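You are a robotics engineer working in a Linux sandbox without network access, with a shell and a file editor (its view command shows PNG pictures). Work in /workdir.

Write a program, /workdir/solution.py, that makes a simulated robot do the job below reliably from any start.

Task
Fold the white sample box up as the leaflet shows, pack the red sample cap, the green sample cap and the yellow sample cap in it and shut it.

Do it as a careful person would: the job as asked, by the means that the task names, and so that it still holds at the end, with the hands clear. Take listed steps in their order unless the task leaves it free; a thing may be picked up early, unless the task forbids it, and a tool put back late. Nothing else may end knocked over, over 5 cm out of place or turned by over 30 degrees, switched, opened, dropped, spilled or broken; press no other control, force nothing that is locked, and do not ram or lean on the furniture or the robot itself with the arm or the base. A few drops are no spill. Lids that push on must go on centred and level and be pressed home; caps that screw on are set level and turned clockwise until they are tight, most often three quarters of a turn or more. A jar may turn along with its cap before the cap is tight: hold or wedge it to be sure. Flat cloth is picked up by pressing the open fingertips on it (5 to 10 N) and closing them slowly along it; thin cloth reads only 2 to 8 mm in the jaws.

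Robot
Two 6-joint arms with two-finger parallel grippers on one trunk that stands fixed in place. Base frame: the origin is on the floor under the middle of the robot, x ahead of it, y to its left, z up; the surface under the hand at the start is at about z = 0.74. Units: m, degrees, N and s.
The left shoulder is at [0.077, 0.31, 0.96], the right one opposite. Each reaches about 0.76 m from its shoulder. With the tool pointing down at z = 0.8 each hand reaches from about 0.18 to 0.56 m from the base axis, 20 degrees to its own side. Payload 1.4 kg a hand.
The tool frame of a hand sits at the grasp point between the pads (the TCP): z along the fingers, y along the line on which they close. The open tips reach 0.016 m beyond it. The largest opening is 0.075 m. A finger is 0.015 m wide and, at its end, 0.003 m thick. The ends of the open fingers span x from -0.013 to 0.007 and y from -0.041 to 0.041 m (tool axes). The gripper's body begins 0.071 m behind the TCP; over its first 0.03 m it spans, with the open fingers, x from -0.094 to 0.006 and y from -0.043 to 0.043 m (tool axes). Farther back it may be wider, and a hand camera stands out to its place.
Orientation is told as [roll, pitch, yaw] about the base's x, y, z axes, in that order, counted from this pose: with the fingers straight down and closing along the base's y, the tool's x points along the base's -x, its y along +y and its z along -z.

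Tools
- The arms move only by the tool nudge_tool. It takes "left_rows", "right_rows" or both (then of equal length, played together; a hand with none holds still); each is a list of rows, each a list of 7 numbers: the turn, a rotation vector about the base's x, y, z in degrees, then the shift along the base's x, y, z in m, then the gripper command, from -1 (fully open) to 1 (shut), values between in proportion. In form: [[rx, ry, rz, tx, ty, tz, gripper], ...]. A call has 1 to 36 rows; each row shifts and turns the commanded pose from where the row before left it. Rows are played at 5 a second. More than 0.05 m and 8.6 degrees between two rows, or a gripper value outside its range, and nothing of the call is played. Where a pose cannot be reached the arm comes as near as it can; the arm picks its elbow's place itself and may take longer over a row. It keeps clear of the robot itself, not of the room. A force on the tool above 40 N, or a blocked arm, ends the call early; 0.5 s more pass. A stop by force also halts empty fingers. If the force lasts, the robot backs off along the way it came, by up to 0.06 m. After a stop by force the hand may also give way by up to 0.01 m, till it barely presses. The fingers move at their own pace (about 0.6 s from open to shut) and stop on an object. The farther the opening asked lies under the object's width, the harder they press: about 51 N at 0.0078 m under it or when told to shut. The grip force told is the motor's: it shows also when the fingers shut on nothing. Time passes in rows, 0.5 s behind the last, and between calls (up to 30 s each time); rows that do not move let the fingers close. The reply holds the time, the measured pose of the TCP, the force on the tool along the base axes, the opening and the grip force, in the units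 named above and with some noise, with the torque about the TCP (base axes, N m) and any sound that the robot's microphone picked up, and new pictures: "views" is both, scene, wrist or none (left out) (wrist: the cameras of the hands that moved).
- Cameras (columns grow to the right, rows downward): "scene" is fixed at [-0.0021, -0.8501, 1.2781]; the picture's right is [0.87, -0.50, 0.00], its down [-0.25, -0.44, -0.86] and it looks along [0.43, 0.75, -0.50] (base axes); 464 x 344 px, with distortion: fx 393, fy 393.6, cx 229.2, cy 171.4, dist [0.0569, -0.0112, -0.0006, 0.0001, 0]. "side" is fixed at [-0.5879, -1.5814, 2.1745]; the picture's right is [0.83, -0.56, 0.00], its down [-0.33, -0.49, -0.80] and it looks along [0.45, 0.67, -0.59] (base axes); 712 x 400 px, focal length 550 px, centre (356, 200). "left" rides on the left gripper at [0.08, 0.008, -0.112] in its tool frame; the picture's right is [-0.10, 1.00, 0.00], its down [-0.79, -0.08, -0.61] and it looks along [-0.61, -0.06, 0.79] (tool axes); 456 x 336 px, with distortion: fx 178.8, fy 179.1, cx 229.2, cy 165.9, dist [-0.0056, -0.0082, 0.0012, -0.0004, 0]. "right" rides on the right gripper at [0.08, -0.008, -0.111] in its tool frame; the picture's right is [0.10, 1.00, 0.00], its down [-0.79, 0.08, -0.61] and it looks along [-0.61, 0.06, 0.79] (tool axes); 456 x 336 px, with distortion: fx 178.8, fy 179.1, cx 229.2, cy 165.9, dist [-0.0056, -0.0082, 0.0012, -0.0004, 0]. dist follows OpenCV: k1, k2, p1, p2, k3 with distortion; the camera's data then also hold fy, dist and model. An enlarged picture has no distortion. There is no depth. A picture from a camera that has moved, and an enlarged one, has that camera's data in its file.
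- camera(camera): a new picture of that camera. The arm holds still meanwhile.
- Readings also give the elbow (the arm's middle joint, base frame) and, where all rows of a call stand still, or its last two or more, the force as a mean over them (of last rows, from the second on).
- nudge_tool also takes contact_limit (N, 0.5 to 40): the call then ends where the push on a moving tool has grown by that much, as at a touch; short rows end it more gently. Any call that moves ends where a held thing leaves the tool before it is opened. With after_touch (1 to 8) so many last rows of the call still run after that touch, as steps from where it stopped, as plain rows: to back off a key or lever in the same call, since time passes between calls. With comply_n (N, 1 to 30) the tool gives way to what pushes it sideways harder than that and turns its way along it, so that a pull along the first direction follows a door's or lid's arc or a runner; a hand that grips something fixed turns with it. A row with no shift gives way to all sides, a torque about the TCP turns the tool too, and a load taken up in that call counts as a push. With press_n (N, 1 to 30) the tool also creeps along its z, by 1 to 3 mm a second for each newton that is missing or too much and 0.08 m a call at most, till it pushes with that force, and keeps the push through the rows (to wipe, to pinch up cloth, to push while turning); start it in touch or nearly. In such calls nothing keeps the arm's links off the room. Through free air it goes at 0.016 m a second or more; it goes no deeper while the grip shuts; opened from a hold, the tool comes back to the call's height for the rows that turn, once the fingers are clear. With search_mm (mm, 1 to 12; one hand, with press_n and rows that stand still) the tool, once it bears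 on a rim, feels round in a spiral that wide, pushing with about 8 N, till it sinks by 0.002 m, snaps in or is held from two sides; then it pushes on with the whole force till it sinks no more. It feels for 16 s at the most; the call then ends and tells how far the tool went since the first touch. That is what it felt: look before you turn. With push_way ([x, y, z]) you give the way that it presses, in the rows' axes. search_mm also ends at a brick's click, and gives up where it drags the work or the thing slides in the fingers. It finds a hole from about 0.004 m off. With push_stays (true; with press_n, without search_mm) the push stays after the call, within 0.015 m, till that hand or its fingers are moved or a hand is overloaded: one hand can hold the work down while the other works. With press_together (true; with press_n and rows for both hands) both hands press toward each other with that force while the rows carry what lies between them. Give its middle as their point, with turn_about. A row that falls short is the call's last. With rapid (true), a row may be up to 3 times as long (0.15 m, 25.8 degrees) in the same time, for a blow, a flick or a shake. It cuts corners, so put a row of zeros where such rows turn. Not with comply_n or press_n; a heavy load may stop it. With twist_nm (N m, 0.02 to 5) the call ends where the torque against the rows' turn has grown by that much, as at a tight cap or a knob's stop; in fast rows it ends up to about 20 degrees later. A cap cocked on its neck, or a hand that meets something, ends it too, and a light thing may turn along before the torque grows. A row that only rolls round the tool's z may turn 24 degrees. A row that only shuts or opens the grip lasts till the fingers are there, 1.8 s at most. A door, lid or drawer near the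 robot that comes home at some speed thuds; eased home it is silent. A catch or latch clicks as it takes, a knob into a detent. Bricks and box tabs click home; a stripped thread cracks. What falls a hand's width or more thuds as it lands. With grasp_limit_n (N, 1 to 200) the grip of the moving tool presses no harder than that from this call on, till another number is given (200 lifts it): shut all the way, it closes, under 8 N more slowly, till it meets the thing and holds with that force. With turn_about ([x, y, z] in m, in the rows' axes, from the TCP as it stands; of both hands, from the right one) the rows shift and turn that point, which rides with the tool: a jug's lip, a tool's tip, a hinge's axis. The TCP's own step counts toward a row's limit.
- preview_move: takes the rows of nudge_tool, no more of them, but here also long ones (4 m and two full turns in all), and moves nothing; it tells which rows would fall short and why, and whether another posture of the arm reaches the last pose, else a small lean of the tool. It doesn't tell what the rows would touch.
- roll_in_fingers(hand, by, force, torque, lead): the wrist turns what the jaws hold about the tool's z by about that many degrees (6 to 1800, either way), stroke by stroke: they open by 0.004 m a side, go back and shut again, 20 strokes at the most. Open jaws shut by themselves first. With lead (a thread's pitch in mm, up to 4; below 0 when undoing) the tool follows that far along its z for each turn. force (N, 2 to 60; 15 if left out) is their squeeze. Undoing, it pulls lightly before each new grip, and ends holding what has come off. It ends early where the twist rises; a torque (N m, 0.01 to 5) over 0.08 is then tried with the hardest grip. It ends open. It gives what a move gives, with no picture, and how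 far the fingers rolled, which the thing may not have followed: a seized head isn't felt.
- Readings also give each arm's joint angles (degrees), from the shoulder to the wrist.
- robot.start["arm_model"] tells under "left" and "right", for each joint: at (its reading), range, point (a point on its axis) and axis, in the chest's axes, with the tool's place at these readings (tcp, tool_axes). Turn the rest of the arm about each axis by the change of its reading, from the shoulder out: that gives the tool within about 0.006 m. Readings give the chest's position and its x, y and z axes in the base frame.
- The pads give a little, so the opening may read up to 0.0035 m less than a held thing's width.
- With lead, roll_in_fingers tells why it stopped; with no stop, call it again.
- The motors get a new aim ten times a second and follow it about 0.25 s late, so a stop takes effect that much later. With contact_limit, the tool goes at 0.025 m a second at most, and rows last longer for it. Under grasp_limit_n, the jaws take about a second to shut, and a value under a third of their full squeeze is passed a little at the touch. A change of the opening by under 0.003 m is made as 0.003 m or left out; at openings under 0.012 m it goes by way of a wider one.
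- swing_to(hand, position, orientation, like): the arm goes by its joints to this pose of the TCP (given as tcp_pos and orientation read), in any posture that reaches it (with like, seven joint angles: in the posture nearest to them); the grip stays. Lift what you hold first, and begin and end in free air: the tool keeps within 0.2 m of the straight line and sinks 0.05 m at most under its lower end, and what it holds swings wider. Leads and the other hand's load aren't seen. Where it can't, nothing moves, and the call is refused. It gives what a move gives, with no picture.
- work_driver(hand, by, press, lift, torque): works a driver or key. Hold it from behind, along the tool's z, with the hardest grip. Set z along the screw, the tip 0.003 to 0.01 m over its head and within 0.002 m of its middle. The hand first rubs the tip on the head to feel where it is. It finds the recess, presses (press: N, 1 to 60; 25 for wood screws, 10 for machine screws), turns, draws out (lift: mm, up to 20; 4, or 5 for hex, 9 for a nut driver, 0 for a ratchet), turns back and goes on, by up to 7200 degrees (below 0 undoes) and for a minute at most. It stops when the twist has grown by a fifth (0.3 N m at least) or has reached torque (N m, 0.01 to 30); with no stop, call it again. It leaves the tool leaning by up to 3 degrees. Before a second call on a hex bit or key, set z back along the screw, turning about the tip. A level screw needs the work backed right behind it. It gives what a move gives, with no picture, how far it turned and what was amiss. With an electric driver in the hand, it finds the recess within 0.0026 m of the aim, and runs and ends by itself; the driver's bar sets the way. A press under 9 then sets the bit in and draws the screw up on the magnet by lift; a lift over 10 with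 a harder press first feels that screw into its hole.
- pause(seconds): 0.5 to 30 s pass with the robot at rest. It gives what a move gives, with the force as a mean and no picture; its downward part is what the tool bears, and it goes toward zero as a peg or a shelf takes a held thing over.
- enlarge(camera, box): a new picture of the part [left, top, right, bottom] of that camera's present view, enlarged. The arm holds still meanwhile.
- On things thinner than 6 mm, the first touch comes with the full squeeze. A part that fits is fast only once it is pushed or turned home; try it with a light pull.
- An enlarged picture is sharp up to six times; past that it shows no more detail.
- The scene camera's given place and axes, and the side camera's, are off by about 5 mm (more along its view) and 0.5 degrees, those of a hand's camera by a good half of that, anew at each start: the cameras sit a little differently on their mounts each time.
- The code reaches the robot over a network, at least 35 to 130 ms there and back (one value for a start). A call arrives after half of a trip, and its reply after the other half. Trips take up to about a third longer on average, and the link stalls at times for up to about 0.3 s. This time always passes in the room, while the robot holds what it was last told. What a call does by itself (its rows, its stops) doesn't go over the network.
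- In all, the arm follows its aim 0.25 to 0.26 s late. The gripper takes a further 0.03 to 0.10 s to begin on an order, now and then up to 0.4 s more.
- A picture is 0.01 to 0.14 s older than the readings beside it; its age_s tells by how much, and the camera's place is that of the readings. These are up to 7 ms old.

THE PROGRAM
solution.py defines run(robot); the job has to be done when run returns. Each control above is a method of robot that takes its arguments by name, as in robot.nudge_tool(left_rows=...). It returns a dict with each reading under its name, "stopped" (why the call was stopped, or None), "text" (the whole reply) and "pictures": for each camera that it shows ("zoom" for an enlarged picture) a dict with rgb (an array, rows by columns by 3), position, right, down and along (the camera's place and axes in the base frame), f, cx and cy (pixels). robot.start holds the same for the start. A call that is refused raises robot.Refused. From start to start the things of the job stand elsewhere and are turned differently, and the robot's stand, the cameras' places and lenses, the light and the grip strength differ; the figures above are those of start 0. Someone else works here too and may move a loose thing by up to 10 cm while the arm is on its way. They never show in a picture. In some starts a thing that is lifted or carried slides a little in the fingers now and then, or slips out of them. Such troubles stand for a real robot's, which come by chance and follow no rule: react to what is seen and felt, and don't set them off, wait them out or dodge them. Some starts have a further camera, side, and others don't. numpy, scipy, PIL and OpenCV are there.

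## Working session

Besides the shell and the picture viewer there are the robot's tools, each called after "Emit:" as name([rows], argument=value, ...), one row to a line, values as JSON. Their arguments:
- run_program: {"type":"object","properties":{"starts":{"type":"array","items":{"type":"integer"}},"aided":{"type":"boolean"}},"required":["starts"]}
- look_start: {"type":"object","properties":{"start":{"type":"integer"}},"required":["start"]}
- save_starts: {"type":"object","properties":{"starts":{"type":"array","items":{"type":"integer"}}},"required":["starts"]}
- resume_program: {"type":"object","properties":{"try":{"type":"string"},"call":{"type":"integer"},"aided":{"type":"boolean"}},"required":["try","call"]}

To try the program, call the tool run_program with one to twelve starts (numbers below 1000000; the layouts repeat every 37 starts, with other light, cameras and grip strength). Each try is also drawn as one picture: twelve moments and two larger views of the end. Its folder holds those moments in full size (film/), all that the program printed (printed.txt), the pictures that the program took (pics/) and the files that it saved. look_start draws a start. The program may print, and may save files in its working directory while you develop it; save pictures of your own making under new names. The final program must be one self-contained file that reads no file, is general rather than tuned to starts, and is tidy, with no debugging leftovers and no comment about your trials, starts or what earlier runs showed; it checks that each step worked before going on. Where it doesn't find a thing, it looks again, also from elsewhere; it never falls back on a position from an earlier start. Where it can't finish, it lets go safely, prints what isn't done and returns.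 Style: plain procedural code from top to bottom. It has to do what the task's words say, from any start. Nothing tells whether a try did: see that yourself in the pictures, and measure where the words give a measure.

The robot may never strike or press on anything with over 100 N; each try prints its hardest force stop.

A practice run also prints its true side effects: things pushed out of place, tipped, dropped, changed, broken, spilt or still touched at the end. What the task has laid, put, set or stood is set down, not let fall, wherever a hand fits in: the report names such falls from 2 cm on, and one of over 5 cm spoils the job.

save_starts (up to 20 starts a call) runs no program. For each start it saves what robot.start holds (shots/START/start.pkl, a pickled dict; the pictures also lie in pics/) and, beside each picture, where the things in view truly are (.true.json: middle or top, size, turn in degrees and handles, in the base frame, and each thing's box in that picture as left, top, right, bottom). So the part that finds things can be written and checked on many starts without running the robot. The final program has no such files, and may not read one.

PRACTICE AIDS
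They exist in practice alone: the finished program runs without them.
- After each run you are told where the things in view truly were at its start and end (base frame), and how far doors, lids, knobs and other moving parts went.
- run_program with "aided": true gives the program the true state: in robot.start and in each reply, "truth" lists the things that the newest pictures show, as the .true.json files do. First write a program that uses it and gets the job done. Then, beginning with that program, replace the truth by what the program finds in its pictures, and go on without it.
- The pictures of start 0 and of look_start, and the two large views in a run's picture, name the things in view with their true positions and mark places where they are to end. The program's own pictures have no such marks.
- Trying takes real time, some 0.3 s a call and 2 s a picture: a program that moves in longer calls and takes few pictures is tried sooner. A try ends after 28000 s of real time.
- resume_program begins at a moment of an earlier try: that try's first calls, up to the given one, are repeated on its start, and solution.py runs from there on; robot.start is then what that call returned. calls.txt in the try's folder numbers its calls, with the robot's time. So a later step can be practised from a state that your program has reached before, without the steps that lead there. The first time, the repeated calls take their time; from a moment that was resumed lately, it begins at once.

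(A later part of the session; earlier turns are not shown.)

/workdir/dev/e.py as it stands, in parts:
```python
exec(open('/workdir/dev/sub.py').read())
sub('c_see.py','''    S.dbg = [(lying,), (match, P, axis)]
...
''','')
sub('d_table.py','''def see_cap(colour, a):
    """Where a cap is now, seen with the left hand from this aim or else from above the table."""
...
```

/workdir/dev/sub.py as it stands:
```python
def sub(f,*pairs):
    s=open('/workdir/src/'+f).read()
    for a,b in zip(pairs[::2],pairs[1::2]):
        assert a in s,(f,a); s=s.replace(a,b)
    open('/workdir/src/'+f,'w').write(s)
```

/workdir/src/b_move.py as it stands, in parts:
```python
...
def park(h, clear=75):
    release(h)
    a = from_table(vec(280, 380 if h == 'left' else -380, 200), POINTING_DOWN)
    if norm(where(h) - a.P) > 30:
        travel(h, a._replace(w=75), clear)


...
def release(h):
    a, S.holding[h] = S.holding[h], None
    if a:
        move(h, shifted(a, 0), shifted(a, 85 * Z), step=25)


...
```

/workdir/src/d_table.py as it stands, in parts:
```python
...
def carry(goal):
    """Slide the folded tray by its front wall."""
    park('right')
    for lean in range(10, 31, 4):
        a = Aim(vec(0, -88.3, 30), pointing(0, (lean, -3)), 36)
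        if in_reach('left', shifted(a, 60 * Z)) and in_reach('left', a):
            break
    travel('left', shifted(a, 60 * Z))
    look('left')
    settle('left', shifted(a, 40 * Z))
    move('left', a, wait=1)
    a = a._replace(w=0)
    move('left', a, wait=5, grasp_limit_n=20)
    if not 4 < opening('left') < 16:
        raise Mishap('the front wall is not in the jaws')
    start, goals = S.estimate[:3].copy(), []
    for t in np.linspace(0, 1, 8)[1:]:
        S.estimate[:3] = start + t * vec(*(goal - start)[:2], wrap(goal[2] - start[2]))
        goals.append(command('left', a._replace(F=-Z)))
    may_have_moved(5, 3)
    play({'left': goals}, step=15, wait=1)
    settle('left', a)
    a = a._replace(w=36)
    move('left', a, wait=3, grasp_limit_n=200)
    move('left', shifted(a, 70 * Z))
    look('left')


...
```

Emit:
resume_program(try="149_start222", call=615, aided=true)

```text
start 222: the program ran to its end; ended at 1032 s after 66 calls; force stops 0; side effects: none; picture: runs/154_start222/film.png
truly, at the start (base frame, m): white sample box middle [0.533, -0.187, 0.741], turned 173.0 degrees; red sample cap middle [0.353, 0.183, 0.753], turned 56.0 degrees; white sample box inside top [0.533, -0.189, 0.743], turned 173.0 degrees; green sample cap middle [0.356, 0.006, 0.753], turned -33.0 degrees; yellow sample cap middle [0.591, 0.193, 0.753], turned -134.0 degrees; purple paste jar middle [0.335, 0.295, 0.759], turned -90.0 degrees; white sample box right side middle [0.422, -0.173, 0.741], turned to 0.0 degrees (shut 90.0, open 0.0); white sample box right front ear middle [0.438, -0.056, 0.741], turned to -0.0 degrees (shut 90.0, open 0.0); white sample box right back ear middle [0.407, -0.289, 0.741], turned to 0.0 degrees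 (shut 90.0, open 0.0); white sample box inner wall middle [0.556, -0.014, 0.741], turned to 0.0 degrees (shut 90.0, open 0.0); teal box middle [0.52, 0.38, 0.767], turned -90.0 degrees; white sample box wall top middle [0.552, -0.042, 0.741], turned to -0.0 degrees (shut 90.0, open 0.0); white sample box front wall middle [0.549, -0.071, 0.741], turned to -0.0 degrees (shut 90.0, open 0.0); white paste jar middle [0.335, 0.465, 0.759], turned -90.0 degrees; white sample box back wall middle [0.518, -0.304, 0.741], turned to -0.0 degrees (shut 90.0, open 0.0); white sample box right lid wing middle [0.402, -0.405, 0.741], turned to 0.0 degrees (shut 90.0, open 0.0)
truly, at the end (base frame, m): white sample box middle [0.401, 0.082, 0.741], turned 179.0 degrees; red sample cap middle [0.4, 0.038, 0.756], turned -1.0 degrees; white sample box inside top [0.401, 0.081, 0.743], turned 179.0 degrees; green sample cap middle [0.367, 0.101, 0.756], turned -25.0 degrees; yellow sample cap middle [0.437, 0.1, 0.756], turned -114.0 degrees; white sample box wall top middle [0.403, 0.171, 0.793], turned to 81.5 degrees (shut 90.0, open 0.0); white sample box right side middle [0.315, 0.084, 0.767], turned to 90.5 degrees (shut 90.0, open 0.0); white sample box inner wall middle [0.403, 0.167, 0.768], turned to 97.6 degrees (shut 90.0, open 0.0); white sample box front wall middle [0.403, 0.174, 0.767], turned to 89.5 degrees (shut 90.0, open 0.0); purple paste jar middle [0.335, 0.295, 0.759], turned -90.0 degrees; white sample box right lid wing middle [0.313, -0.075, 0.862], turned to 82.0 degrees (shut 90.0, open 0.0); white sample box right back ear middle [0.342, -0.003, 0.767], turned to 93.3 degrees (shut 90.0, open 0.0); white sample box lid flap middle [0.397, -0.126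, 0.942], turned to 58.8 degrees (shut 90.0, open 0.0); white sample box left side middle [0.488, 0.08, 0.767], turned to 90.2 degrees (shut 90.0, open 0.0); white sample box back wall middle [0.399, -0.029, 0.758], turned to 41.0 degrees (shut 90.0, open 0.0); white sample box lid middle [0.397, -0.092, 0.85], turned to 18.5 degrees (shut 90.0, open 0.0)
truly, parts that move: white sample box right side turns from 90 (shut) to 0 (open) degrees: 0 at the start, 0 to 91 on the way, 90.5 at the end; white sample box right front ear turns from 90 (shut) to 0 (open) degrees: -0 at the start, -0 to 89.6 on the way, 89.6 at the end; white sample box right back ear turns from 90 (shut) to 0 (open) degrees: 0 at the start, 0 to 93.7 on the way, 93.3 at the end; white sample box inner wall turns from 90 (shut) to 0 (open) degrees: 0 at the start, 0 to 98.1 on the way, 97.6 at the end; white sample box wall top turns from 90 (shut) to 0 (open) degrees: -0 at the start, -0 to 81.5 on the way, 81.5 at the end; white sample box front wall turns from 90 (shut) to 0 (open) degrees: -0 at the start, -0 to 90.5 on the way, 89.5 at the end; white sample box back wall turns from 90 (shut) to 0 (open) degrees: -0 at the start, -0 to 90.7 on the way, 41 at the end; white sample box right lid wing turns from 90 (shut) to 0 (open) degrees: 0 at the start, 0 to 86.4 on the way, 82 at the end
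#659 Trouble before the lid is shut: stopped in row 3 (left hand): the held thing left the tool; the commanded pose is now the measured
27@615 the lid is shut x1: box 391,83,179 (401,82,179) rs=90 ls=90 rfe=90 rbe=93 lfe=90 lbe=86 fw=90 wt=82 iw=97 bw=25(41) l=37(18) lf=59 rlw=85(82) llw=94
#677 The job is not finished: could not see to it that the lid is shut
calls 681 clock 1031.6
```

```bash
cd /workdir && python3 - <<'E'
exec(open('/workdir/dev/sub.py').read())
sub('d_table.py','''    park('right')
    release('left')
    for _ in range(5):''','''    park('right')
    for _ in range(5):''')
E
sed -n '/^def see_cap(/,/^def take_cap/p' src/d_table.py; python3 dev/build.py quiet
```

```text
def see_cap(colour, a):
    """Where a cap lies now, seen with the left hand from this aim or else from above the table."""
    travel('left', a)
    view = take_view('left')
    if colour in see_caps([view]):
        standing = cap_on_rim(view, colour)
        if not standing:
            return S.caps[colour]
        topple(colour, *standing)
    for y, far in ((S.caps[colour][1], False), (300, False), (60, True), (260, True), (-60, False)):
        if colour in see_caps([overlook('left', np.clip(y, -60, 380), far)]):
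            return S.caps[colour]
    raise Mishap('the %s cap is nowhere to be seen' % colour)


def take_cap(colour, place, leans):
Traceback (most recent call last):
  File "<stdin>", line 2, in <module>
  File "<string>", line 4, in sub
AssertionError: ('d_table.py', "    park('right')\n    release('left')\n    for _ in range(5):")
```

Emit:
run_program(starts=[206,223,224,225,226,227,228,229,230,231,232,233], aided=true)

```text
start 206: the program ran to its end; ended at 1119 s after 723 calls; force stops 0; side effects: none; picture: runs/155_start206/film.png
truly, at the start (base frame, m): white sample box middle [0.387, -0.109, 0.741], turned 157.0 degrees; red sample cap middle [0.366, 0.214, 0.753], turned -6.0 degrees; white sample box inside top [0.386, -0.11, 0.743], turned 157.0 degrees; green sample cap middle [0.536, 0.247, 0.753], turned 112.0 degrees; yellow sample cap middle [0.267, 0.183, 0.753], turned 86.0 degrees; white sample box right side middle [0.283, -0.065, 0.741], turned to 0.0 degrees (shut 90.0, open 0.0); white sample box right back ear middle [0.238, -0.173, 0.741], turned to 0.0 degrees (shut 90.0, open 0.0); white sample box right front ear middle [0.329, 0.043, 0.741], turned to -0.0 degrees (shut 90.0, open 0.0); white sample box back wall middle [0.341, -0.217, 0.741], turned to -0.0 degrees (shut 90.0, open 0.0); white sample box front wall middle [0.432, 0.0, 0.741], turned to -0.0 degrees (shut 90.0, open 0.0); white sample box wall top middle [0.444, 0.026, 0.741], turned to -0.0 degrees (shut 90.0, open 0.0); white sample box inner wall middle [0.455, 0.052, 0.741], turned to 0.0 degrees (shut 90.0, open 0.0); white sample box right lid wing middle [0.202, -0.283, 0.741], turned to 0.0 degrees (shut 90.0, open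 0.0); white sample box left side middle [0.49, -0.152, 0.741], turned to 0.0 degrees (shut 90.0, open 0.0); purple paste jar middle [0.235, 0.395, 0.759], turned -90.0 degrees; white sample box lid middle [0.298, -0.32, 0.741], turned to 0.0 degrees (shut 90.0, open 0.0)
truly, at the end (base frame, m): white sample box middle [0.418, 0.032, 0.741], turned 175.0 degrees; red sample cap middle [0.414, -0.009, 0.756], turned -60.0 degrees; white sample box inside top [0.417, 0.03, 0.743], turned 175.0 degrees; green sample cap middle [0.451, 0.051, 0.756], turned 127.0 degrees; white sample box wall top middle [0.425, 0.12, 0.793], turned to 81.9 degrees (shut 90.0, open 0.0); white sample box right front ear middle [0.369, 0.125, 0.766], turned to 89.6 degrees (shut 90.0, open 0.0); white sample box right lid wing middle [0.337, 0.035, 0.772], turned to 95.4 degrees (shut 90.0, open 0.0); white sample box right side middle [0.332, 0.039, 0.767], turned to 91.2 degrees (shut 90.0, open 0.0); white sample box lid flap middle [0.424, 0.112, 0.77], turned to 86.9 degrees (shut 90.0, open 0.0); white sample box lid middle [0.417, 0.025, 0.792], turned to 92.8 degrees (shut 90.0, open 0.0); white sample box inner wall middle [0.425, 0.117, 0.768], turned to 97.2 degrees (shut 90.0, open 0.0); white sample box front wall middle [0.425, 0.124, 0.767], turned to 89.5 degrees (shut 90.0, open 0.0); white sample box left front ear middle [0.482, 0.116, 0.767], turned to 89.6 degrees (shut 90.0, open 0.0); white sample box right back ear middle [0.353, -0.05, 0.766], turned to 91.4 degrees (shut 90.0, open 0.0); white sample box left lid wing middle [0.497, 0.022, 0.772], turned to 94.8 degrees (shut 90.0, open 0.0); white sample box left side middle [0.503, 0.025, 0.767], turned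 to 90.7 degrees (shut 90.0, open 0.0)
truly, parts that move: white sample box right side turns from 90 (shut) to 0 (open) degrees: 0 at the start, 0 to 160.6 on the way, 91.2 at the end; white sample box right back ear turns from 90 (shut) to 0 (open) degrees: 0 at the start, -76.8 to 172 on the way, 91.4 at the end; white sample box right front ear turns from 90 (shut) to 0 (open) degrees: -0 at the start, -76.9 to 172 on the way, 89.6 at the end; white sample box back wall turns from 90 (shut) to 0 (open) degrees: -0 at the start, -7.3 to 90.6 on the way, 87.7 at the end; white sample box front wall turns from 90 (shut) to 0 (open) degrees: -0 at the start, -0.7 to 90.8 on the way, 89.5 at the end; white sample box wall top turns from 90 (shut) to 0 (open) degrees: -0 at the start, -0 to 97.8 on the way, 81.9 at the end; white sample box inner wall turns from 90 (shut) to 0 (open) degrees: 0 at the start, -0.4 to 109.8 on the way, 97.2 at the end; white sample box right lid wing turns from 90 (shut) to 0 (open) degrees: 0 at the start, 0 to 172 on the way, 95.4 at the end
4@110 x2
#191 Trouble before a back ear is in: the right hand is held up
5@173 x2
The box is folded, packed and shut.
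calls 723 clock 1119.3

start 223: the program ran to its end; ended at 1062 s after 704 calls; force stops 1, the hardest at 40 N; side effects: none; picture: runs/155_start223/film.png
truly, at the start (base frame, m): white sample box middle [0.505, -0.209, 0.741], turned 160.0 degrees; red sample cap middle [0.322, -0.041, 0.753], turned 19.0 degrees; white sample box inside top [0.505, -0.21, 0.743], turned 160.0 degrees; green sample cap middle [0.33, 0.138, 0.753], turned -114.0 degrees; yellow sample cap middle [0.649, 0.199, 0.753], turned 85.0 degrees; white sample box right front ear middle [0.44, -0.06, 0.741], turned to -0.0 degrees (shut 90.0, open 0.0); white sample box right side middle [0.4, -0.17, 0.741], turned to 0.0 degrees (shut 90.0, open 0.0); purple paste jar middle [0.335, 0.295, 0.759], turned -90.0 degrees; white sample box right back ear middle [0.36, -0.28, 0.741], turned to 0.0 degrees (shut 90.0, open 0.0); white sample box inner wall middle [0.565, -0.044, 0.741], turned to 0.0 degrees (shut 90.0, open 0.0); white sample box wall top middle [0.555, -0.071, 0.741], turned to -0.0 degrees (shut 90.0, open 0.0); white sample box front wall middle [0.545, -0.098, 0.741], turned to -0.0 degrees (shut 90.0, open 0.0); white sample box back wall middle [0.465, -0.319, 0.741], turned to -0.0 degrees (shut 90.0, open 0.0); white sample box right lid wing middle [0.33, -0.392, 0.741], turned to 0.0 degrees (shut 90.0, open 0.0); white sample box lid middle [0.427, -0.424, 0.741], turned to 0.0 degrees (shut 90.0, open 0.0); white sample box left side middle [0.611, -0.247, 0.741], turned to 0.0 degrees (shut 90.0, open 0.0)
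truly, at the end (base frame, m): white sample box middle [0.385, 0.038, 0.741], turned 177.0 degrees; red sample cap middle [0.382, -0.004, 0.756], turned -32.0 degrees; white sample box inside top [0.385, 0.036, 0.743], turned 177.0 degrees; green sample cap middle [0.349, 0.059, 0.756], turned -121.0 degrees; yellow sample cap middle [0.421, 0.058, 0.756], turned -177.0 degrees; white sample box wall top middle [0.389, 0.126, 0.793], turned to 84.6 degrees (shut 90.0, open 0.0); white sample box right front ear middle [0.332, 0.129, 0.767], turned to 89.6 degrees (shut 90.0, open 0.0); white sample box right lid wing middle [0.305, 0.038, 0.771], turned to 95.7 degrees (shut 90.0, open 0.0); white sample box right side middle [0.299, 0.042, 0.767], turned to 90.4 degrees (shut 90.0, open 0.0); white sample box lid middle [0.385, 0.031, 0.791], turned to 93.3 degrees (shut 90.0, open 0.0); white sample box lid flap middle [0.389, 0.118, 0.768], turned to 86.5 degrees (shut 90.0, open 0.0); white sample box inner wall middle [0.389, 0.122, 0.768], turned to 94.6 degrees (shut 90.0, open 0.0); white sample box front wall middle [0.39, 0.13, 0.767], turned to 89.5 degrees (shut 90.0, open 0.0); white sample box left front ear middle [0.446, 0.123, 0.767], turned to 89.6 degrees (shut 90.0, open 0.0); white sample box right back ear middle [0.323, -0.047, 0.767], turned to 91.1 degrees (shut 90.0, open 0.0); white sample box left lid wing middle [0.465, 0.03, 0.771], turned to 94.9 degrees (shut 90.0, open 0.0)
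truly, parts that move: white sample box right front ear turns from 90 (shut) to 0 (open) degrees: -0 at the start, -78.9 to 172 on the way, 89.6 at the end; white sample box right side turns from 90 (shut) to 0 (open) degrees: 0 at the start, 0 to 161.2 on the way, 90.4 at the end; white sample box right back ear turns from 90 (shut) to 0 (open) degrees: 0 at the start, -78.9 to 172 on the way, 91.1 at the end; white sample box inner wall turns from 90 (shut) to 0 (open) degrees: 0 at the start, 0 to 106.4 on the way, 94.6 at the end; white sample box wall top turns from 90 (shut) to 0 (open) degrees: -0 at the start, -0 to 98 on the way, 84.6 at the end; white sample box front wall turns from 90 (shut) to 0 (open) degrees: -0 at the start, -0.1 to 90.8 on the way, 89.5 at the end; white sample box back wall turns from 90 (shut) to 0 (open) degrees: -0 at the start, -2.1 to 90.6 on the way, 87.7 at the end; white sample box right lid wing turns from 90 (shut) to 0 (open) degrees: 0 at the start, 0 to 172 on the way, 95.7 at the end
1@27 x2
#244 Trouble before the inner wall is off the table: stopped in row 7 (right hand): the force on the tool passed its limit at 40 N (the
17@473 x2
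The box is folded, packed and shut.
calls 704 clock 1062.1

start 224: the program ran to its end; ended at 1068 s after 674 calls; force stops 0; side effects: none; picture: runs/155_start224/film.png
truly, at the start (base frame, m): white sample box middle [0.409, -0.18, 0.741], turned 172.0 degrees; red sample cap middle [0.278, 0.177, 0.753], turned 145.0 degrees; white sample box inside top [0.409, -0.182, 0.743], turned 172.0 degrees; green sample cap middle [0.496, 0.147, 0.753], turned 28.0 degrees; yellow sample cap middle [0.381, 0.129, 0.753], turned 1.0 degrees; white sample box right side middle [0.298, -0.164, 0.741], turned to 0.0 degrees (shut 90.0, open 0.0); white sample box right front ear middle [0.315, -0.048, 0.741], turned to -0.0 degrees (shut 90.0, open 0.0); white sample box front wall middle [0.426, -0.064, 0.741], turned to -0.0 degrees (shut 90.0, open 0.0); white sample box wall top middle [0.43, -0.035, 0.741], turned to -0.0 degrees (shut 90.0, open 0.0); purple paste jar middle [0.235, 0.345, 0.759], turned -90.0 degrees; white sample box inner wall middle [0.434, -0.007, 0.741], turned to 0.0 degrees (shut 90.0, open 0.0); white sample box right back ear middle [0.282, -0.28, 0.741], turned to 0.0 degrees (shut 90.0, open 0.0); white sample box back wall middle [0.393, -0.296, 0.741], turned to -0.0 degrees (shut 90.0, open 0.0); white sample box left side middle [0.52, -0.196, 0.741], turned to 0.0 degrees (shut 90.0, open 0.0); white sample box left front ear middle [0.537, -0.08, 0.741], turned to -0.0 degrees (shut 90.0, open 0.0); teal box middle [0.42, 0.43, 0.767], turned -90.0 degrees
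truly, at the end (base frame, m): white sample box middle [0.403, 0.038, 0.741], turned 177.0 degrees; red sample cap middle [0.4, -0.004, 0.756], turned 116.0 degrees; white sample box inside top [0.402, 0.036, 0.743], turned 177.0 degrees; green sample cap middle [0.435, 0.056, 0.756], turned 56.0 degrees; yellow sample cap middle [0.366, 0.06, 0.756], turned -17.0 degrees; white sample box wall top middle [0.407, 0.127, 0.793], turned to 82.1 degrees (shut 90.0, open 0.0); white sample box right front ear middle [0.35, 0.129, 0.767], turned to 89.6 degrees (shut 90.0, open 0.0); white sample box right lid wing middle [0.321, 0.038, 0.772], turned to 92.8 degrees (shut 90.0, open 0.0); white sample box right side middle [0.316, 0.042, 0.767], turned to 90.2 degrees (shut 90.0, open 0.0); white sample box lid flap middle [0.406, 0.118, 0.77], turned to 87.0 degrees (shut 90.0, open 0.0); white sample box lid middle [0.402, 0.031, 0.792], turned to 92.7 degrees (shut 90.0, open 0.0); white sample box inner wall middle [0.406, 0.123, 0.768], turned to 97.1 degrees (shut 90.0, open 0.0); white sample box front wall middle [0.407, 0.13, 0.767], turned to 89.5 degrees (shut 90.0, open 0.0); white sample box left front ear middle [0.464, 0.124, 0.767], turned to 89.6 degrees (shut 90.0, open 0.0); white sample box right back ear middle [0.341, -0.047, 0.767], turned to 90.7 degrees (shut 90.0, open 0.0); white sample box left lid wing middle [0.482, 0.031, 0.772], turned to 95.4 degrees (shut 90.0, open 0.0)
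truly, parts that move: white sample box right side turns from 90 (shut) to 0 (open) degrees: 0 at the start, 0 to 160.9 on the way, 90.2 at the end; white sample box right front ear turns from 90 (shut) to 0 (open) degrees: -0 at the start, -78 to 172 on the way, 89.6 at the end; white sample box front wall turns from 90 (shut) to 0 (open) degrees: -0 at the start, -1.2 to 90.7 on the way, 89.5 at the end; white sample box wall top turns from 90 (shut) to 0 (open) degrees: -0 at the start, -0 to 97.5 on the way, 82.1 at the end; white sample box inner wall turns from 90 (shut) to 0 (open) degrees: 0 at the start, -0.2 to 109.3 on the way, 97.1 at the end; white sample box right back ear turns from 90 (shut) to 0 (open) degrees: 0 at the start, -77.9 to 172 on the way, 90.7 at the end; white sample box back wall turns from 90 (shut) to 0 (open) degrees: -0 at the start, -2 to 90.6 on the way, 87.6 at the end; white sample box left side turns from 90 (shut) to 0 (open) degrees: 0 at the start, 0 to 156.7 on the way, 89.4 at the end
1@15 x2
The box is folded, packed and shut.
calls 674 clock 1068.4

start 225: the program ran to its end; ended at 1126 s after 695 calls; force stops 0; side effects: none; picture: runs/155_start225/film.png
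truly, at the start (base frame, m): white sample box middle [0.489, -0.146, 0.741], turned 171.0 degrees; red sample cap middle [0.236, 0.162, 0.753], turned 30.0 degrees; white sample box inside top [0.489, -0.148, 0.743], turned 171.0 degrees; green sample cap middle [0.401, 0.129, 0.753], turned 166.0 degrees; yellow sample cap middle [0.273, -0.037, 0.753], turned -35.0 degrees; white sample box right back ear middle [0.36, -0.244, 0.741], turned to 0.0 degrees (shut 90.0, open 0.0); white sample box right side middle [0.378, -0.129, 0.741], turned to 0.0 degrees (shut 90.0, open 0.0); white sample box back wall middle [0.471, -0.262, 0.741], turned to -0.0 degrees (shut 90.0, open 0.0); white sample box right lid wing middle [0.352, -0.36, 0.741], turned to 0.0 degrees (shut 90.0, open 0.0); purple paste jar middle [0.235, 0.245, 0.759], turned -90.0 degrees; white sample box lid middle [0.454, -0.373, 0.741], turned to 0.0 degrees (shut 90.0, open 0.0); white sample box right front ear middle [0.396, -0.013, 0.741], turned to -0.0 degrees (shut 90.0, open 0.0); white sample box front wall middle [0.507, -0.03, 0.741], turned to -0.0 degrees (shut 90.0, open 0.0); white sample box left back ear middle [0.582, -0.279, 0.741], turned to 0.0 degrees (shut 90.0, open 0.0); white sample box left side middle [0.6, -0.163, 0.741], turned to 0.0 degrees (shut 90.0, open 0.0); white sample box wall top middle [0.511, -0.002, 0.741], turned to -0.0 degrees (shut 90.0, open 0.0)
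truly, at the end (base frame, m): white sample box middle [0.398, 0.0, 0.741], turned 178.0 degrees; red sample cap middle [0.396, -0.046, 0.756], turned 31.0 degrees; white sample box inside top [0.398, -0.002, 0.743], turned 178.0 degrees; green sample cap middle [0.363, 0.019, 0.756], turned -141.0 degrees; yellow sample cap middle [0.432, 0.019, 0.756], turned 62.0 degrees; white sample box wall top middle [0.4, 0.088, 0.793], turned to 83.5 degrees (shut 90.0, open 0.0); white sample box right front ear middle [0.343, 0.09, 0.767], turned to 89.6 degrees (shut 90.0, open 0.0); white sample box right lid wing middle [0.318, -0.002, 0.771], turned to 96.2 degrees (shut 90.0, open 0.0); white sample box right side middle [0.311, 0.002, 0.767], turned to 90.4 degrees (shut 90.0, open 0.0); white sample box lid flap middle [0.4, 0.08, 0.769], turned to 86.7 degrees (shut 90.0, open 0.0); white sample box lid middle [0.398, -0.007, 0.791], turned to 93.1 degrees (shut 90.0, open 0.0); white sample box inner wall middle [0.4, 0.084, 0.768], turned to 95.6 degrees (shut 90.0, open 0.0); white sample box front wall middle [0.4, 0.091, 0.767], turned to 89.5 degrees (shut 90.0, open 0.0); white sample box left front ear middle [0.457, 0.086, 0.767], turned to 89.6 degrees (shut 90.0, open 0.0); white sample box right back ear middle [0.337, -0.086, 0.767], turned to 91.1 degrees (shut 90.0, open 0.0); white sample box left lid wing middle [0.478, -0.007, 0.771], turned to 95.8 degrees (shut 90.0, open 0.0)
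truly, parts that move: white sample box right back ear turns from 90 (shut) to 0 (open) degrees: 0 at the start, -78.9 to 172 on the way, 91.1 at the end; white sample box right side turns from 90 (shut) to 0 (open) degrees: 0 at the start, 0 to 161.4 on the way, 90.4 at the end; white sample box back wall turns from 90 (shut) to 0 (open) degrees: -0 at the start, -2.1 to 90.6 on the way, 87.7 at the end; white sample box right lid wing turns from 90 (shut) to 0 (open) degrees: 0 at the start, 0 to 172 on the way, 96.2 at the end; white sample box lid turns from 90 (shut) to 0 (open) degrees: 0 at the start, -1.1 to 93.1 on the way, 93.1 at the end; white sample box right front ear turns from 90 (shut) to 0 (open) degrees: -0 at the start, -78.9 to 172 on the way, 89.6 at the end; white sample box front wall turns from 90 (shut) to 0 (open) degrees: -0 at the start, -0.4 to 90.7 on the way, 89.5 at the end; white sample box left back ear turns from 90 (shut) to 0 (open) degrees: 0 at the start, -78.5 to 160.4 on the way, 89.5 at the end
1@15 x2
The box is folded, packed and shut.
calls 695 clock 1126.4

start 226: the program ran to its end; ended at 988 s after 610 calls; force stops 0; side effects: none; picture: runs/155_start226/film.png
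truly, at the start (base frame, m): white sample box middle [0.506, -0.145, 0.741], turned 178.0 degrees; red sample cap middle [0.403, 0.203, 0.753], turned 28.0 degrees; white sample box inside top [0.506, -0.147, 0.743], turned 178.0 degrees; green sample cap middle [0.742, 0.218, 0.753], turned -159.0 degrees; yellow sample cap middle [0.594, 0.281, 0.753], turned 117.0 degrees; white sample box right side middle [0.394, -0.142, 0.741], turned to 0.0 degrees (shut 90.0, open 0.0); white sample box right front ear middle [0.398, -0.025, 0.741], turned to -0.0 degrees (shut 90.0, open 0.0); white sample box right back ear middle [0.391, -0.259, 0.741], turned to 0.0 degrees (shut 90.0, open 0.0); purple paste jar middle [0.385, 0.395, 0.759], turned -90.0 degrees; white sample box front wall middle [0.51, -0.028, 0.741], turned to -0.0 degrees (shut 90.0, open 0.0); white sample box wall top middle [0.51, 0.001, 0.741], turned to -0.0 degrees (shut 90.0, open 0.0); white sample box inner wall middle [0.511, 0.029, 0.741], turned to 0.0 degrees (shut 90.0, open 0.0); white sample box back wall middle [0.503, -0.263, 0.741], turned to -0.0 degrees (shut 90.0, open 0.0); white sample box right lid wing middle [0.398, -0.375, 0.741], turned to 0.0 degrees (shut 90.0, open 0.0); white sample box left side middle [0.619, -0.148, 0.741], turned to 0.0 degrees (shut 90.0, open 0.0); white sample box left front ear middle [0.622, -0.031, 0.741], turned to -0.0 degrees (shut 90.0, open 0.0)
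truly, at the end (base frame, m): white sample box middle [0.42, 0.035, 0.741], turned 177.0 degrees; red sample cap middle [0.418, -0.007, 0.756], turned -55.0 degrees; green sample cap middle [0.384, 0.059, 0.756], turned 130.0 degrees; yellow sample cap middle [0.454, 0.053, 0.756], turned 128.0 degrees; white sample box wall top middle [0.425, 0.123, 0.793], turned to 82.9 degrees (shut 90.0, open 0.0); white sample box right front ear middle [0.368, 0.126, 0.767], turned to 89.6 degrees (shut 90.0, open 0.0); white sample box right lid wing middle [0.339, 0.035, 0.77], turned to 93.8 degrees (shut 90.0, open 0.0); white sample box right side middle [0.334, 0.04, 0.767], turned to 90.7 degrees (shut 90.0, open 0.0); white sample box lid middle [0.42, 0.028, 0.79], turned to 93.8 degrees (shut 90.0, open 0.0); white sample box inner wall middle [0.425, 0.119, 0.768], turned to 96.2 degrees (shut 90.0, open 0.0); white sample box lid flap middle [0.425, 0.115, 0.767], turned to 85.9 degrees (shut 90.0, open 0.0); white sample box front wall middle [0.425, 0.126, 0.767], turned to 89.5 degrees (shut 90.0, open 0.0); white sample box left front ear middle [0.482, 0.12, 0.767], turned to 89.6 degrees (shut 90.0, open 0.0); white sample box right back ear middle [0.357, -0.05, 0.767], turned to 89.6 degrees (shut 90.0, open 0.0); white sample box left lid wing middle [0.5, 0.026, 0.77], turned to 94.9 degrees (shut 90.0, open 0.0); white sample box back wall middle [0.415, -0.058, 0.767], turned to 87.6 degrees (shut 90.0, open 0.0)
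truly, parts that move: white sample box right side turns from 90 (shut) to 0 (open) degrees: 0 at the start, 0 to 161 on the way, 90.7 at the end; white sample box right front ear turns from 90 (shut) to 0 (open) degrees: -0 at the start, -78.5 to 172 on the way, 89.6 at the end; white sample box right back ear turns from 90 (shut) to 0 (open) degrees: 0 at the start, -78.4 to 172 on the way, 89.6 at the end; white sample box front wall turns from 90 (shut) to 0 (open) degrees: -0 at the start, -0.3 to 90.9 on the way, 89.5 at the end; white sample box wall top turns from 90 (shut) to 0 (open) degrees: -0 at the start, -0 to 97.2 on the way, 82.9 at the end; white sample box inner wall turns from 90 (shut) to 0 (open) degrees: 0 at the start, -0.1 to 103.6 on the way, 96.2 at the end; white sample box back wall turns from 90 (shut) to 0 (open) degrees: -0 at the start, -2.1 to 90.6 on the way, 87.6 at the end; white sample box right lid wing turns from 90 (shut) to 0 (open) degrees: 0 at the start, -0.1 to 170.2 on the way, 93.8 at the end
16@359 x2
The box is folded, packed and shut.
calls 610 clock 987.5

start 227: the program ran to its end; ended at 1046 s after 681 calls; force stops 0; side effects: none; picture: runs/155_start227/film.png
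truly, at the start (base frame, m): white sample box middle [0.454, -0.226, 0.741], turned -167.0 degrees; red sample cap middle [0.333, 0.023, 0.753], turned 113.0 degrees; white sample box inside top [0.454, -0.227, 0.743], turned -167.0 degrees; green sample cap middle [0.535, 0.13, 0.753], turned -151.0 degrees; yellow sample cap middle [0.464, 0.035, 0.753], turned 105.0 degrees; white sample box right side middle [0.344, -0.25, 0.741], turned to 0.0 degrees (shut 90.0, open 0.0); white sample box right front ear middle [0.319, -0.136, 0.741], turned to -0.0 degrees (shut 90.0, open 0.0); purple paste jar middle [0.335, 0.245, 0.759], turned -90.0 degrees; white sample box right back ear middle [0.37, -0.364, 0.741], turned to 0.0 degrees (shut 90.0, open 0.0); white sample box front wall middle [0.428, -0.111, 0.741], turned to -0.0 degrees (shut 90.0, open 0.0); white sample box inner wall middle [0.415, -0.055, 0.741], turned to 0.0 degrees (shut 90.0, open 0.0); white sample box wall top middle [0.422, -0.083, 0.741], turned to -0.0 degrees (shut 90.0, open 0.0); white sample box back wall middle [0.48, -0.34, 0.741], turned to -0.0 degrees (shut 90.0, open 0.0); white sample box left side middle [0.563, -0.201, 0.741], turned to 0.0 degrees (shut 90.0, open 0.0); white sample box left front ear middle [0.537, -0.086, 0.741], turned to -0.0 degrees (shut 90.0, open 0.0); white sample box right lid wing middle [0.406, -0.475, 0.741], turned to 0.0 degrees (shut 90.0, open 0.0)
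truly, at the end (base frame, m): white sample box middle [0.391, 0.012, 0.741], turned -180.0 degrees; red sample cap middle [0.387, -0.034, 0.756], turned 173.0 degrees; white sample box inside top [0.391, 0.01, 0.743], turned -180.0 degrees; green sample cap middle [0.352, 0.031, 0.756], turned 174.0 degrees; yellow sample cap middle [0.424, 0.029, 0.756], turned 160.0 degrees; white sample box wall top middle [0.391, 0.101, 0.793], turned to 84.2 degrees (shut 90.0, open 0.0); white sample box right front ear middle [0.334, 0.1, 0.767], turned to 89.6 degrees (shut 90.0, open 0.0); white sample box right lid wing middle [0.31, 0.008, 0.772], turned to 94.5 degrees (shut 90.0, open 0.0); white sample box right side middle [0.305, 0.012, 0.767], turned to 90.7 degrees (shut 90.0, open 0.0); white sample box lid middle [0.391, 0.005, 0.792], turned to 92.6 degrees (shut 90.0, open 0.0); white sample box lid flap middle [0.391, 0.092, 0.771], turned to 87.1 degrees (shut 90.0, open 0.0); white sample box inner wall middle [0.391, 0.097, 0.768], turned to 94.9 degrees (shut 90.0, open 0.0); white sample box front wall middle [0.391, 0.104, 0.767], turned to 89.5 degrees (shut 90.0, open 0.0); white sample box left front ear middle [0.448, 0.101, 0.767], turned to 89.6 degrees (shut 90.0, open 0.0); white sample box right back ear middle [0.333, -0.076, 0.767], turned to 90.8 degrees (shut 90.0, open 0.0); white sample box left lid wing middle [0.471, 0.009, 0.772], turned to 94.7 degrees (shut 90.0, open 0.0)
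truly, parts that move: white sample box right side turns from 90 (shut) to 0 (open) degrees: 0 at the start, 0 to 161.2 on the way, 90.7 at the end; white sample box right front ear turns from 90 (shut) to 0 (open) degrees: -0 at the start, -78.9 to 172 on the way, 89.6 at the end; white sample box right back ear turns from 90 (shut) to 0 (open) degrees: 0 at the start, -78.9 to 172 on the way, 90.8 at the end; white sample box front wall turns from 90 (shut) to 0 (open) degrees: -0 at the start, -1.1 to 90.7 on the way, 89.5 at the end; white sample box inner wall turns from 90 (shut) to 0 (open) degrees: 0 at the start, -0.1 to 107 on the way, 94.9 at the end; white sample box wall top turns from 90 (shut) to 0 (open) degrees: -0 at the start, -0.1 to 98.1 on the way, 84.2 at the end; white sample box back wall turns from 90 (shut) to 0 (open) degrees: -0 at the start, -2.2 to 90.6 on the way, 87.6 at the end; white sample box left side turns from 90 (shut) to 0 (open) degrees: 0 at the start, 0 to 160.9 on the way, 89.7 at the end
1@15 x2
The box is folded, packed and shut.
calls 681 clock 1046.2

start 228: the program ran to its end; ended at 944 s after 620 calls; force stops 0; side effects: none; picture: runs/155_start228/film.png
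truly, at the start (base frame, m): white sample box middle [0.514, 0.064, 0.741], turned 163.0 degrees; red sample cap middle [0.373, 0.306, 0.753], turned 170.0 degrees; white sample box inside top [0.513, 0.063, 0.743], turned 163.0 degrees; green sample cap middle [0.319, 0.205, 0.753], turned -71.0 degrees; yellow sample cap middle [0.622, 0.302, 0.753], turned 27.0 degrees; purple paste jar middle [0.335, 0.395, 0.759], turned -90.0 degrees; white sample box right back ear middle [0.373, -0.015, 0.741], turned to 0.0 degrees (shut 90.0, open 0.0); white sample box right lid wing middle [0.349, -0.129, 0.741], turned to 0.0 degrees (shut 90.0, open 0.0); white sample box right front ear middle [0.44, 0.209, 0.741], turned to -0.0 degrees (shut 90.0, open 0.0); white paste jar middle [0.335, 0.565, 0.759], turned -90.0 degrees; white sample box right side middle [0.406, 0.097, 0.741], turned to 0.0 degrees (shut 90.0, open 0.0); white sample box back wall middle [0.48, -0.048, 0.741], turned to -0.0 degrees (shut 90.0, open 0.0); white sample box lid middle [0.448, -0.155, 0.741], turned to 0.0 degrees (shut 90.0, open 0.0); teal box middle [0.52, 0.48, 0.767], turned -90.0 degrees; white sample box inner wall middle [0.564, 0.231, 0.741], turned to 0.0 degrees (shut 90.0, open 0.0); white sample box wall top middle [0.556, 0.204, 0.741], turned to -0.0 degrees (shut 90.0, open 0.0)
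truly, at the end (base frame, m): white sample box middle [0.389, 0.038, 0.741], turned 178.0 degrees; red sample cap middle [0.386, -0.005, 0.756], turned 27.0 degrees; white sample box inside top [0.389, 0.036, 0.743], turned 178.0 degrees; green sample cap middle [0.349, 0.057, 0.756], turned -80.0 degrees; yellow sample cap middle [0.422, 0.059, 0.756], turned 35.0 degrees; white sample box wall top middle [0.392, 0.126, 0.793], turned to 83.8 degrees (shut 90.0, open 0.0); white sample box right front ear middle [0.335, 0.128, 0.767], turned to 89.6 degrees (shut 90.0, open 0.0); white sample box right lid wing middle [0.309, 0.036, 0.772], turned to 95.4 degrees (shut 90.0, open 0.0); white sample box lid middle [0.389, 0.031, 0.792], turned to 92.7 degrees (shut 90.0, open 0.0); white sample box right side middle [0.302, 0.04, 0.767], turned to 90.4 degrees (shut 90.0, open 0.0); white sample box lid flap middle [0.391, 0.118, 0.77], turned to 87.1 degrees (shut 90.0, open 0.0); white sample box inner wall middle [0.391, 0.122, 0.768], turned to 95.3 degrees (shut 90.0, open 0.0); white sample box front wall middle [0.392, 0.129, 0.767], turned to 89.5 degrees (shut 90.0, open 0.0); white sample box left front ear middle [0.449, 0.124, 0.767], turned to 89.6 degrees (shut 90.0, open 0.0); white sample box right back ear middle [0.328, -0.048, 0.767], turned to 90.6 degrees (shut 90.0, open 0.0); white sample box left lid wing middle [0.47, 0.031, 0.772], turned to 91.1 degrees (shut 90.0, open 0.0)
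truly, parts that move: white sample box right back ear turns from 90 (shut) to 0 (open) degrees: 0 at the start, -78.7 to 172 on the way, 90.6 at the end; white sample box right lid wing turns from 90 (shut) to 0 (open) degrees: 0 at the start, 0 to 172 on the way, 95.4 at the end; white sample box right front ear turns from 90 (shut) to 0 (open) degrees: -0 at the start, -78.7 to 172 on the way, 89.6 at the end; white sample box right side turns from 90 (shut) to 0 (open) degrees: 0 at the start, 0 to 161.1 on the way, 90.4 at the end; white sample box back wall turns from 90 (shut) to 0 (open) degrees: -0 at the start, -2.1 to 90.6 on the way, 87.6 at the end; white sample box lid turns from 90 (shut) to 0 (open) degrees: 0 at the start, -1.1 to 92.7 on the way, 92.7 at the end; white sample box inner wall turns from 90 (shut) to 0 (open) degrees: 0 at the start, 0 to 108.2 on the way, 95.3 at the end; white sample box wall top turns from 90 (shut) to 0 (open) degrees: -0 at the start, -0.1 to 97.9 on the way, 83.8 at the end
#93 Trouble before a side is up: stopped in row 7 (right hand): the arm was blocked (hand on something outside); the commanded pose is
4@81 x2
The box is folded, packed and shut.
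calls 620 clock 944.3

start 229: the program ran to its end; ended at 1138 s after 732 calls; force stops 0; side effects: none; picture: runs/155_start229/film.png
truly, at the start (base frame, m): white sample box middle [0.467, -0.203, 0.741], turned 168.0 degrees; red sample cap middle [0.47, 0.183, 0.753], turned -80.0 degrees; white sample box inside top [0.467, -0.204, 0.743], turned 168.0 degrees; green sample cap middle [0.382, 0.127, 0.753], turned 101.0 degrees; yellow sample cap middle [0.646, 0.131, 0.753], turned 166.0 degrees; white sample box right side middle [0.358, -0.179, 0.741], turned to 0.0 degrees (shut 90.0, open 0.0); white sample box right back ear middle [0.334, -0.294, 0.741], turned to 0.0 degrees (shut 90.0, open 0.0); white sample box right front ear middle [0.382, -0.064, 0.741], turned to -0.0 degrees (shut 90.0, open 0.0); white sample box back wall middle [0.443, -0.317, 0.741], turned to -0.0 degrees (shut 90.0, open 0.0); white sample box front wall middle [0.492, -0.088, 0.741], turned to -0.0 degrees (shut 90.0, open 0.0); white sample box wall top middle [0.498, -0.06, 0.741], turned to -0.0 degrees (shut 90.0, open 0.0); purple paste jar middle [0.335, 0.295, 0.759], turned -90.0 degrees; white sample box left side middle [0.577, -0.226, 0.741], turned to 0.0 degrees (shut 90.0, open 0.0); white sample box right lid wing middle [0.32, -0.409, 0.741], turned to 0.0 degrees (shut 90.0, open 0.0); white sample box inner wall middle [0.504, -0.032, 0.741], turned to 0.0 degrees (shut 90.0, open 0.0); white sample box left back ear middle [0.553, -0.34, 0.741], turned to 0.0 degrees (shut 90.0, open 0.0)
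truly, at the end (base frame, m): white sample box middle [0.393, 0.038, 0.741], turned 180.0 degrees; red sample cap middle [0.39, -0.005, 0.756], turned -162.0 degrees; white sample box inside top [0.393, 0.036, 0.743], turned 180.0 degrees; green sample cap middle [0.357, 0.058, 0.756], turned 103.0 degrees; yellow sample cap middle [0.428, 0.059, 0.756], turned -168.0 degrees; white sample box wall top middle [0.394, 0.126, 0.793], turned to 80.9 degrees (shut 90.0, open 0.0); white sample box right front ear middle [0.337, 0.127, 0.767], turned to 89.6 degrees (shut 90.0, open 0.0); white sample box right lid wing middle [0.313, 0.034, 0.772], turned to 96.9 degrees (shut 90.0, open 0.0); white sample box lid flap middle [0.393, 0.118, 0.771], turned to 87.1 degrees (shut 90.0, open 0.0); white sample box lid middle [0.393, 0.031, 0.792], turned to 92.6 degrees (shut 90.0, open 0.0); white sample box right side middle [0.307, 0.038, 0.767], turned to 90.9 degrees (shut 90.0, open 0.0); white sample box inner wall middle [0.393, 0.123, 0.768], turned to 98.2 degrees (shut 90.0, open 0.0); white sample box front wall middle [0.394, 0.13, 0.767], turned to 89.5 degrees (shut 90.0, open 0.0); white sample box left front ear middle [0.451, 0.126, 0.767], turned to 89.6 degrees (shut 90.0, open 0.0); white sample box right back ear middle [0.335, -0.05, 0.767], turned to 91.0 degrees (shut 90.0, open 0.0); white sample box left lid wing middle [0.471, 0.034, 0.772], turned to 100.5 degrees (shut 90.0, open 0.0)
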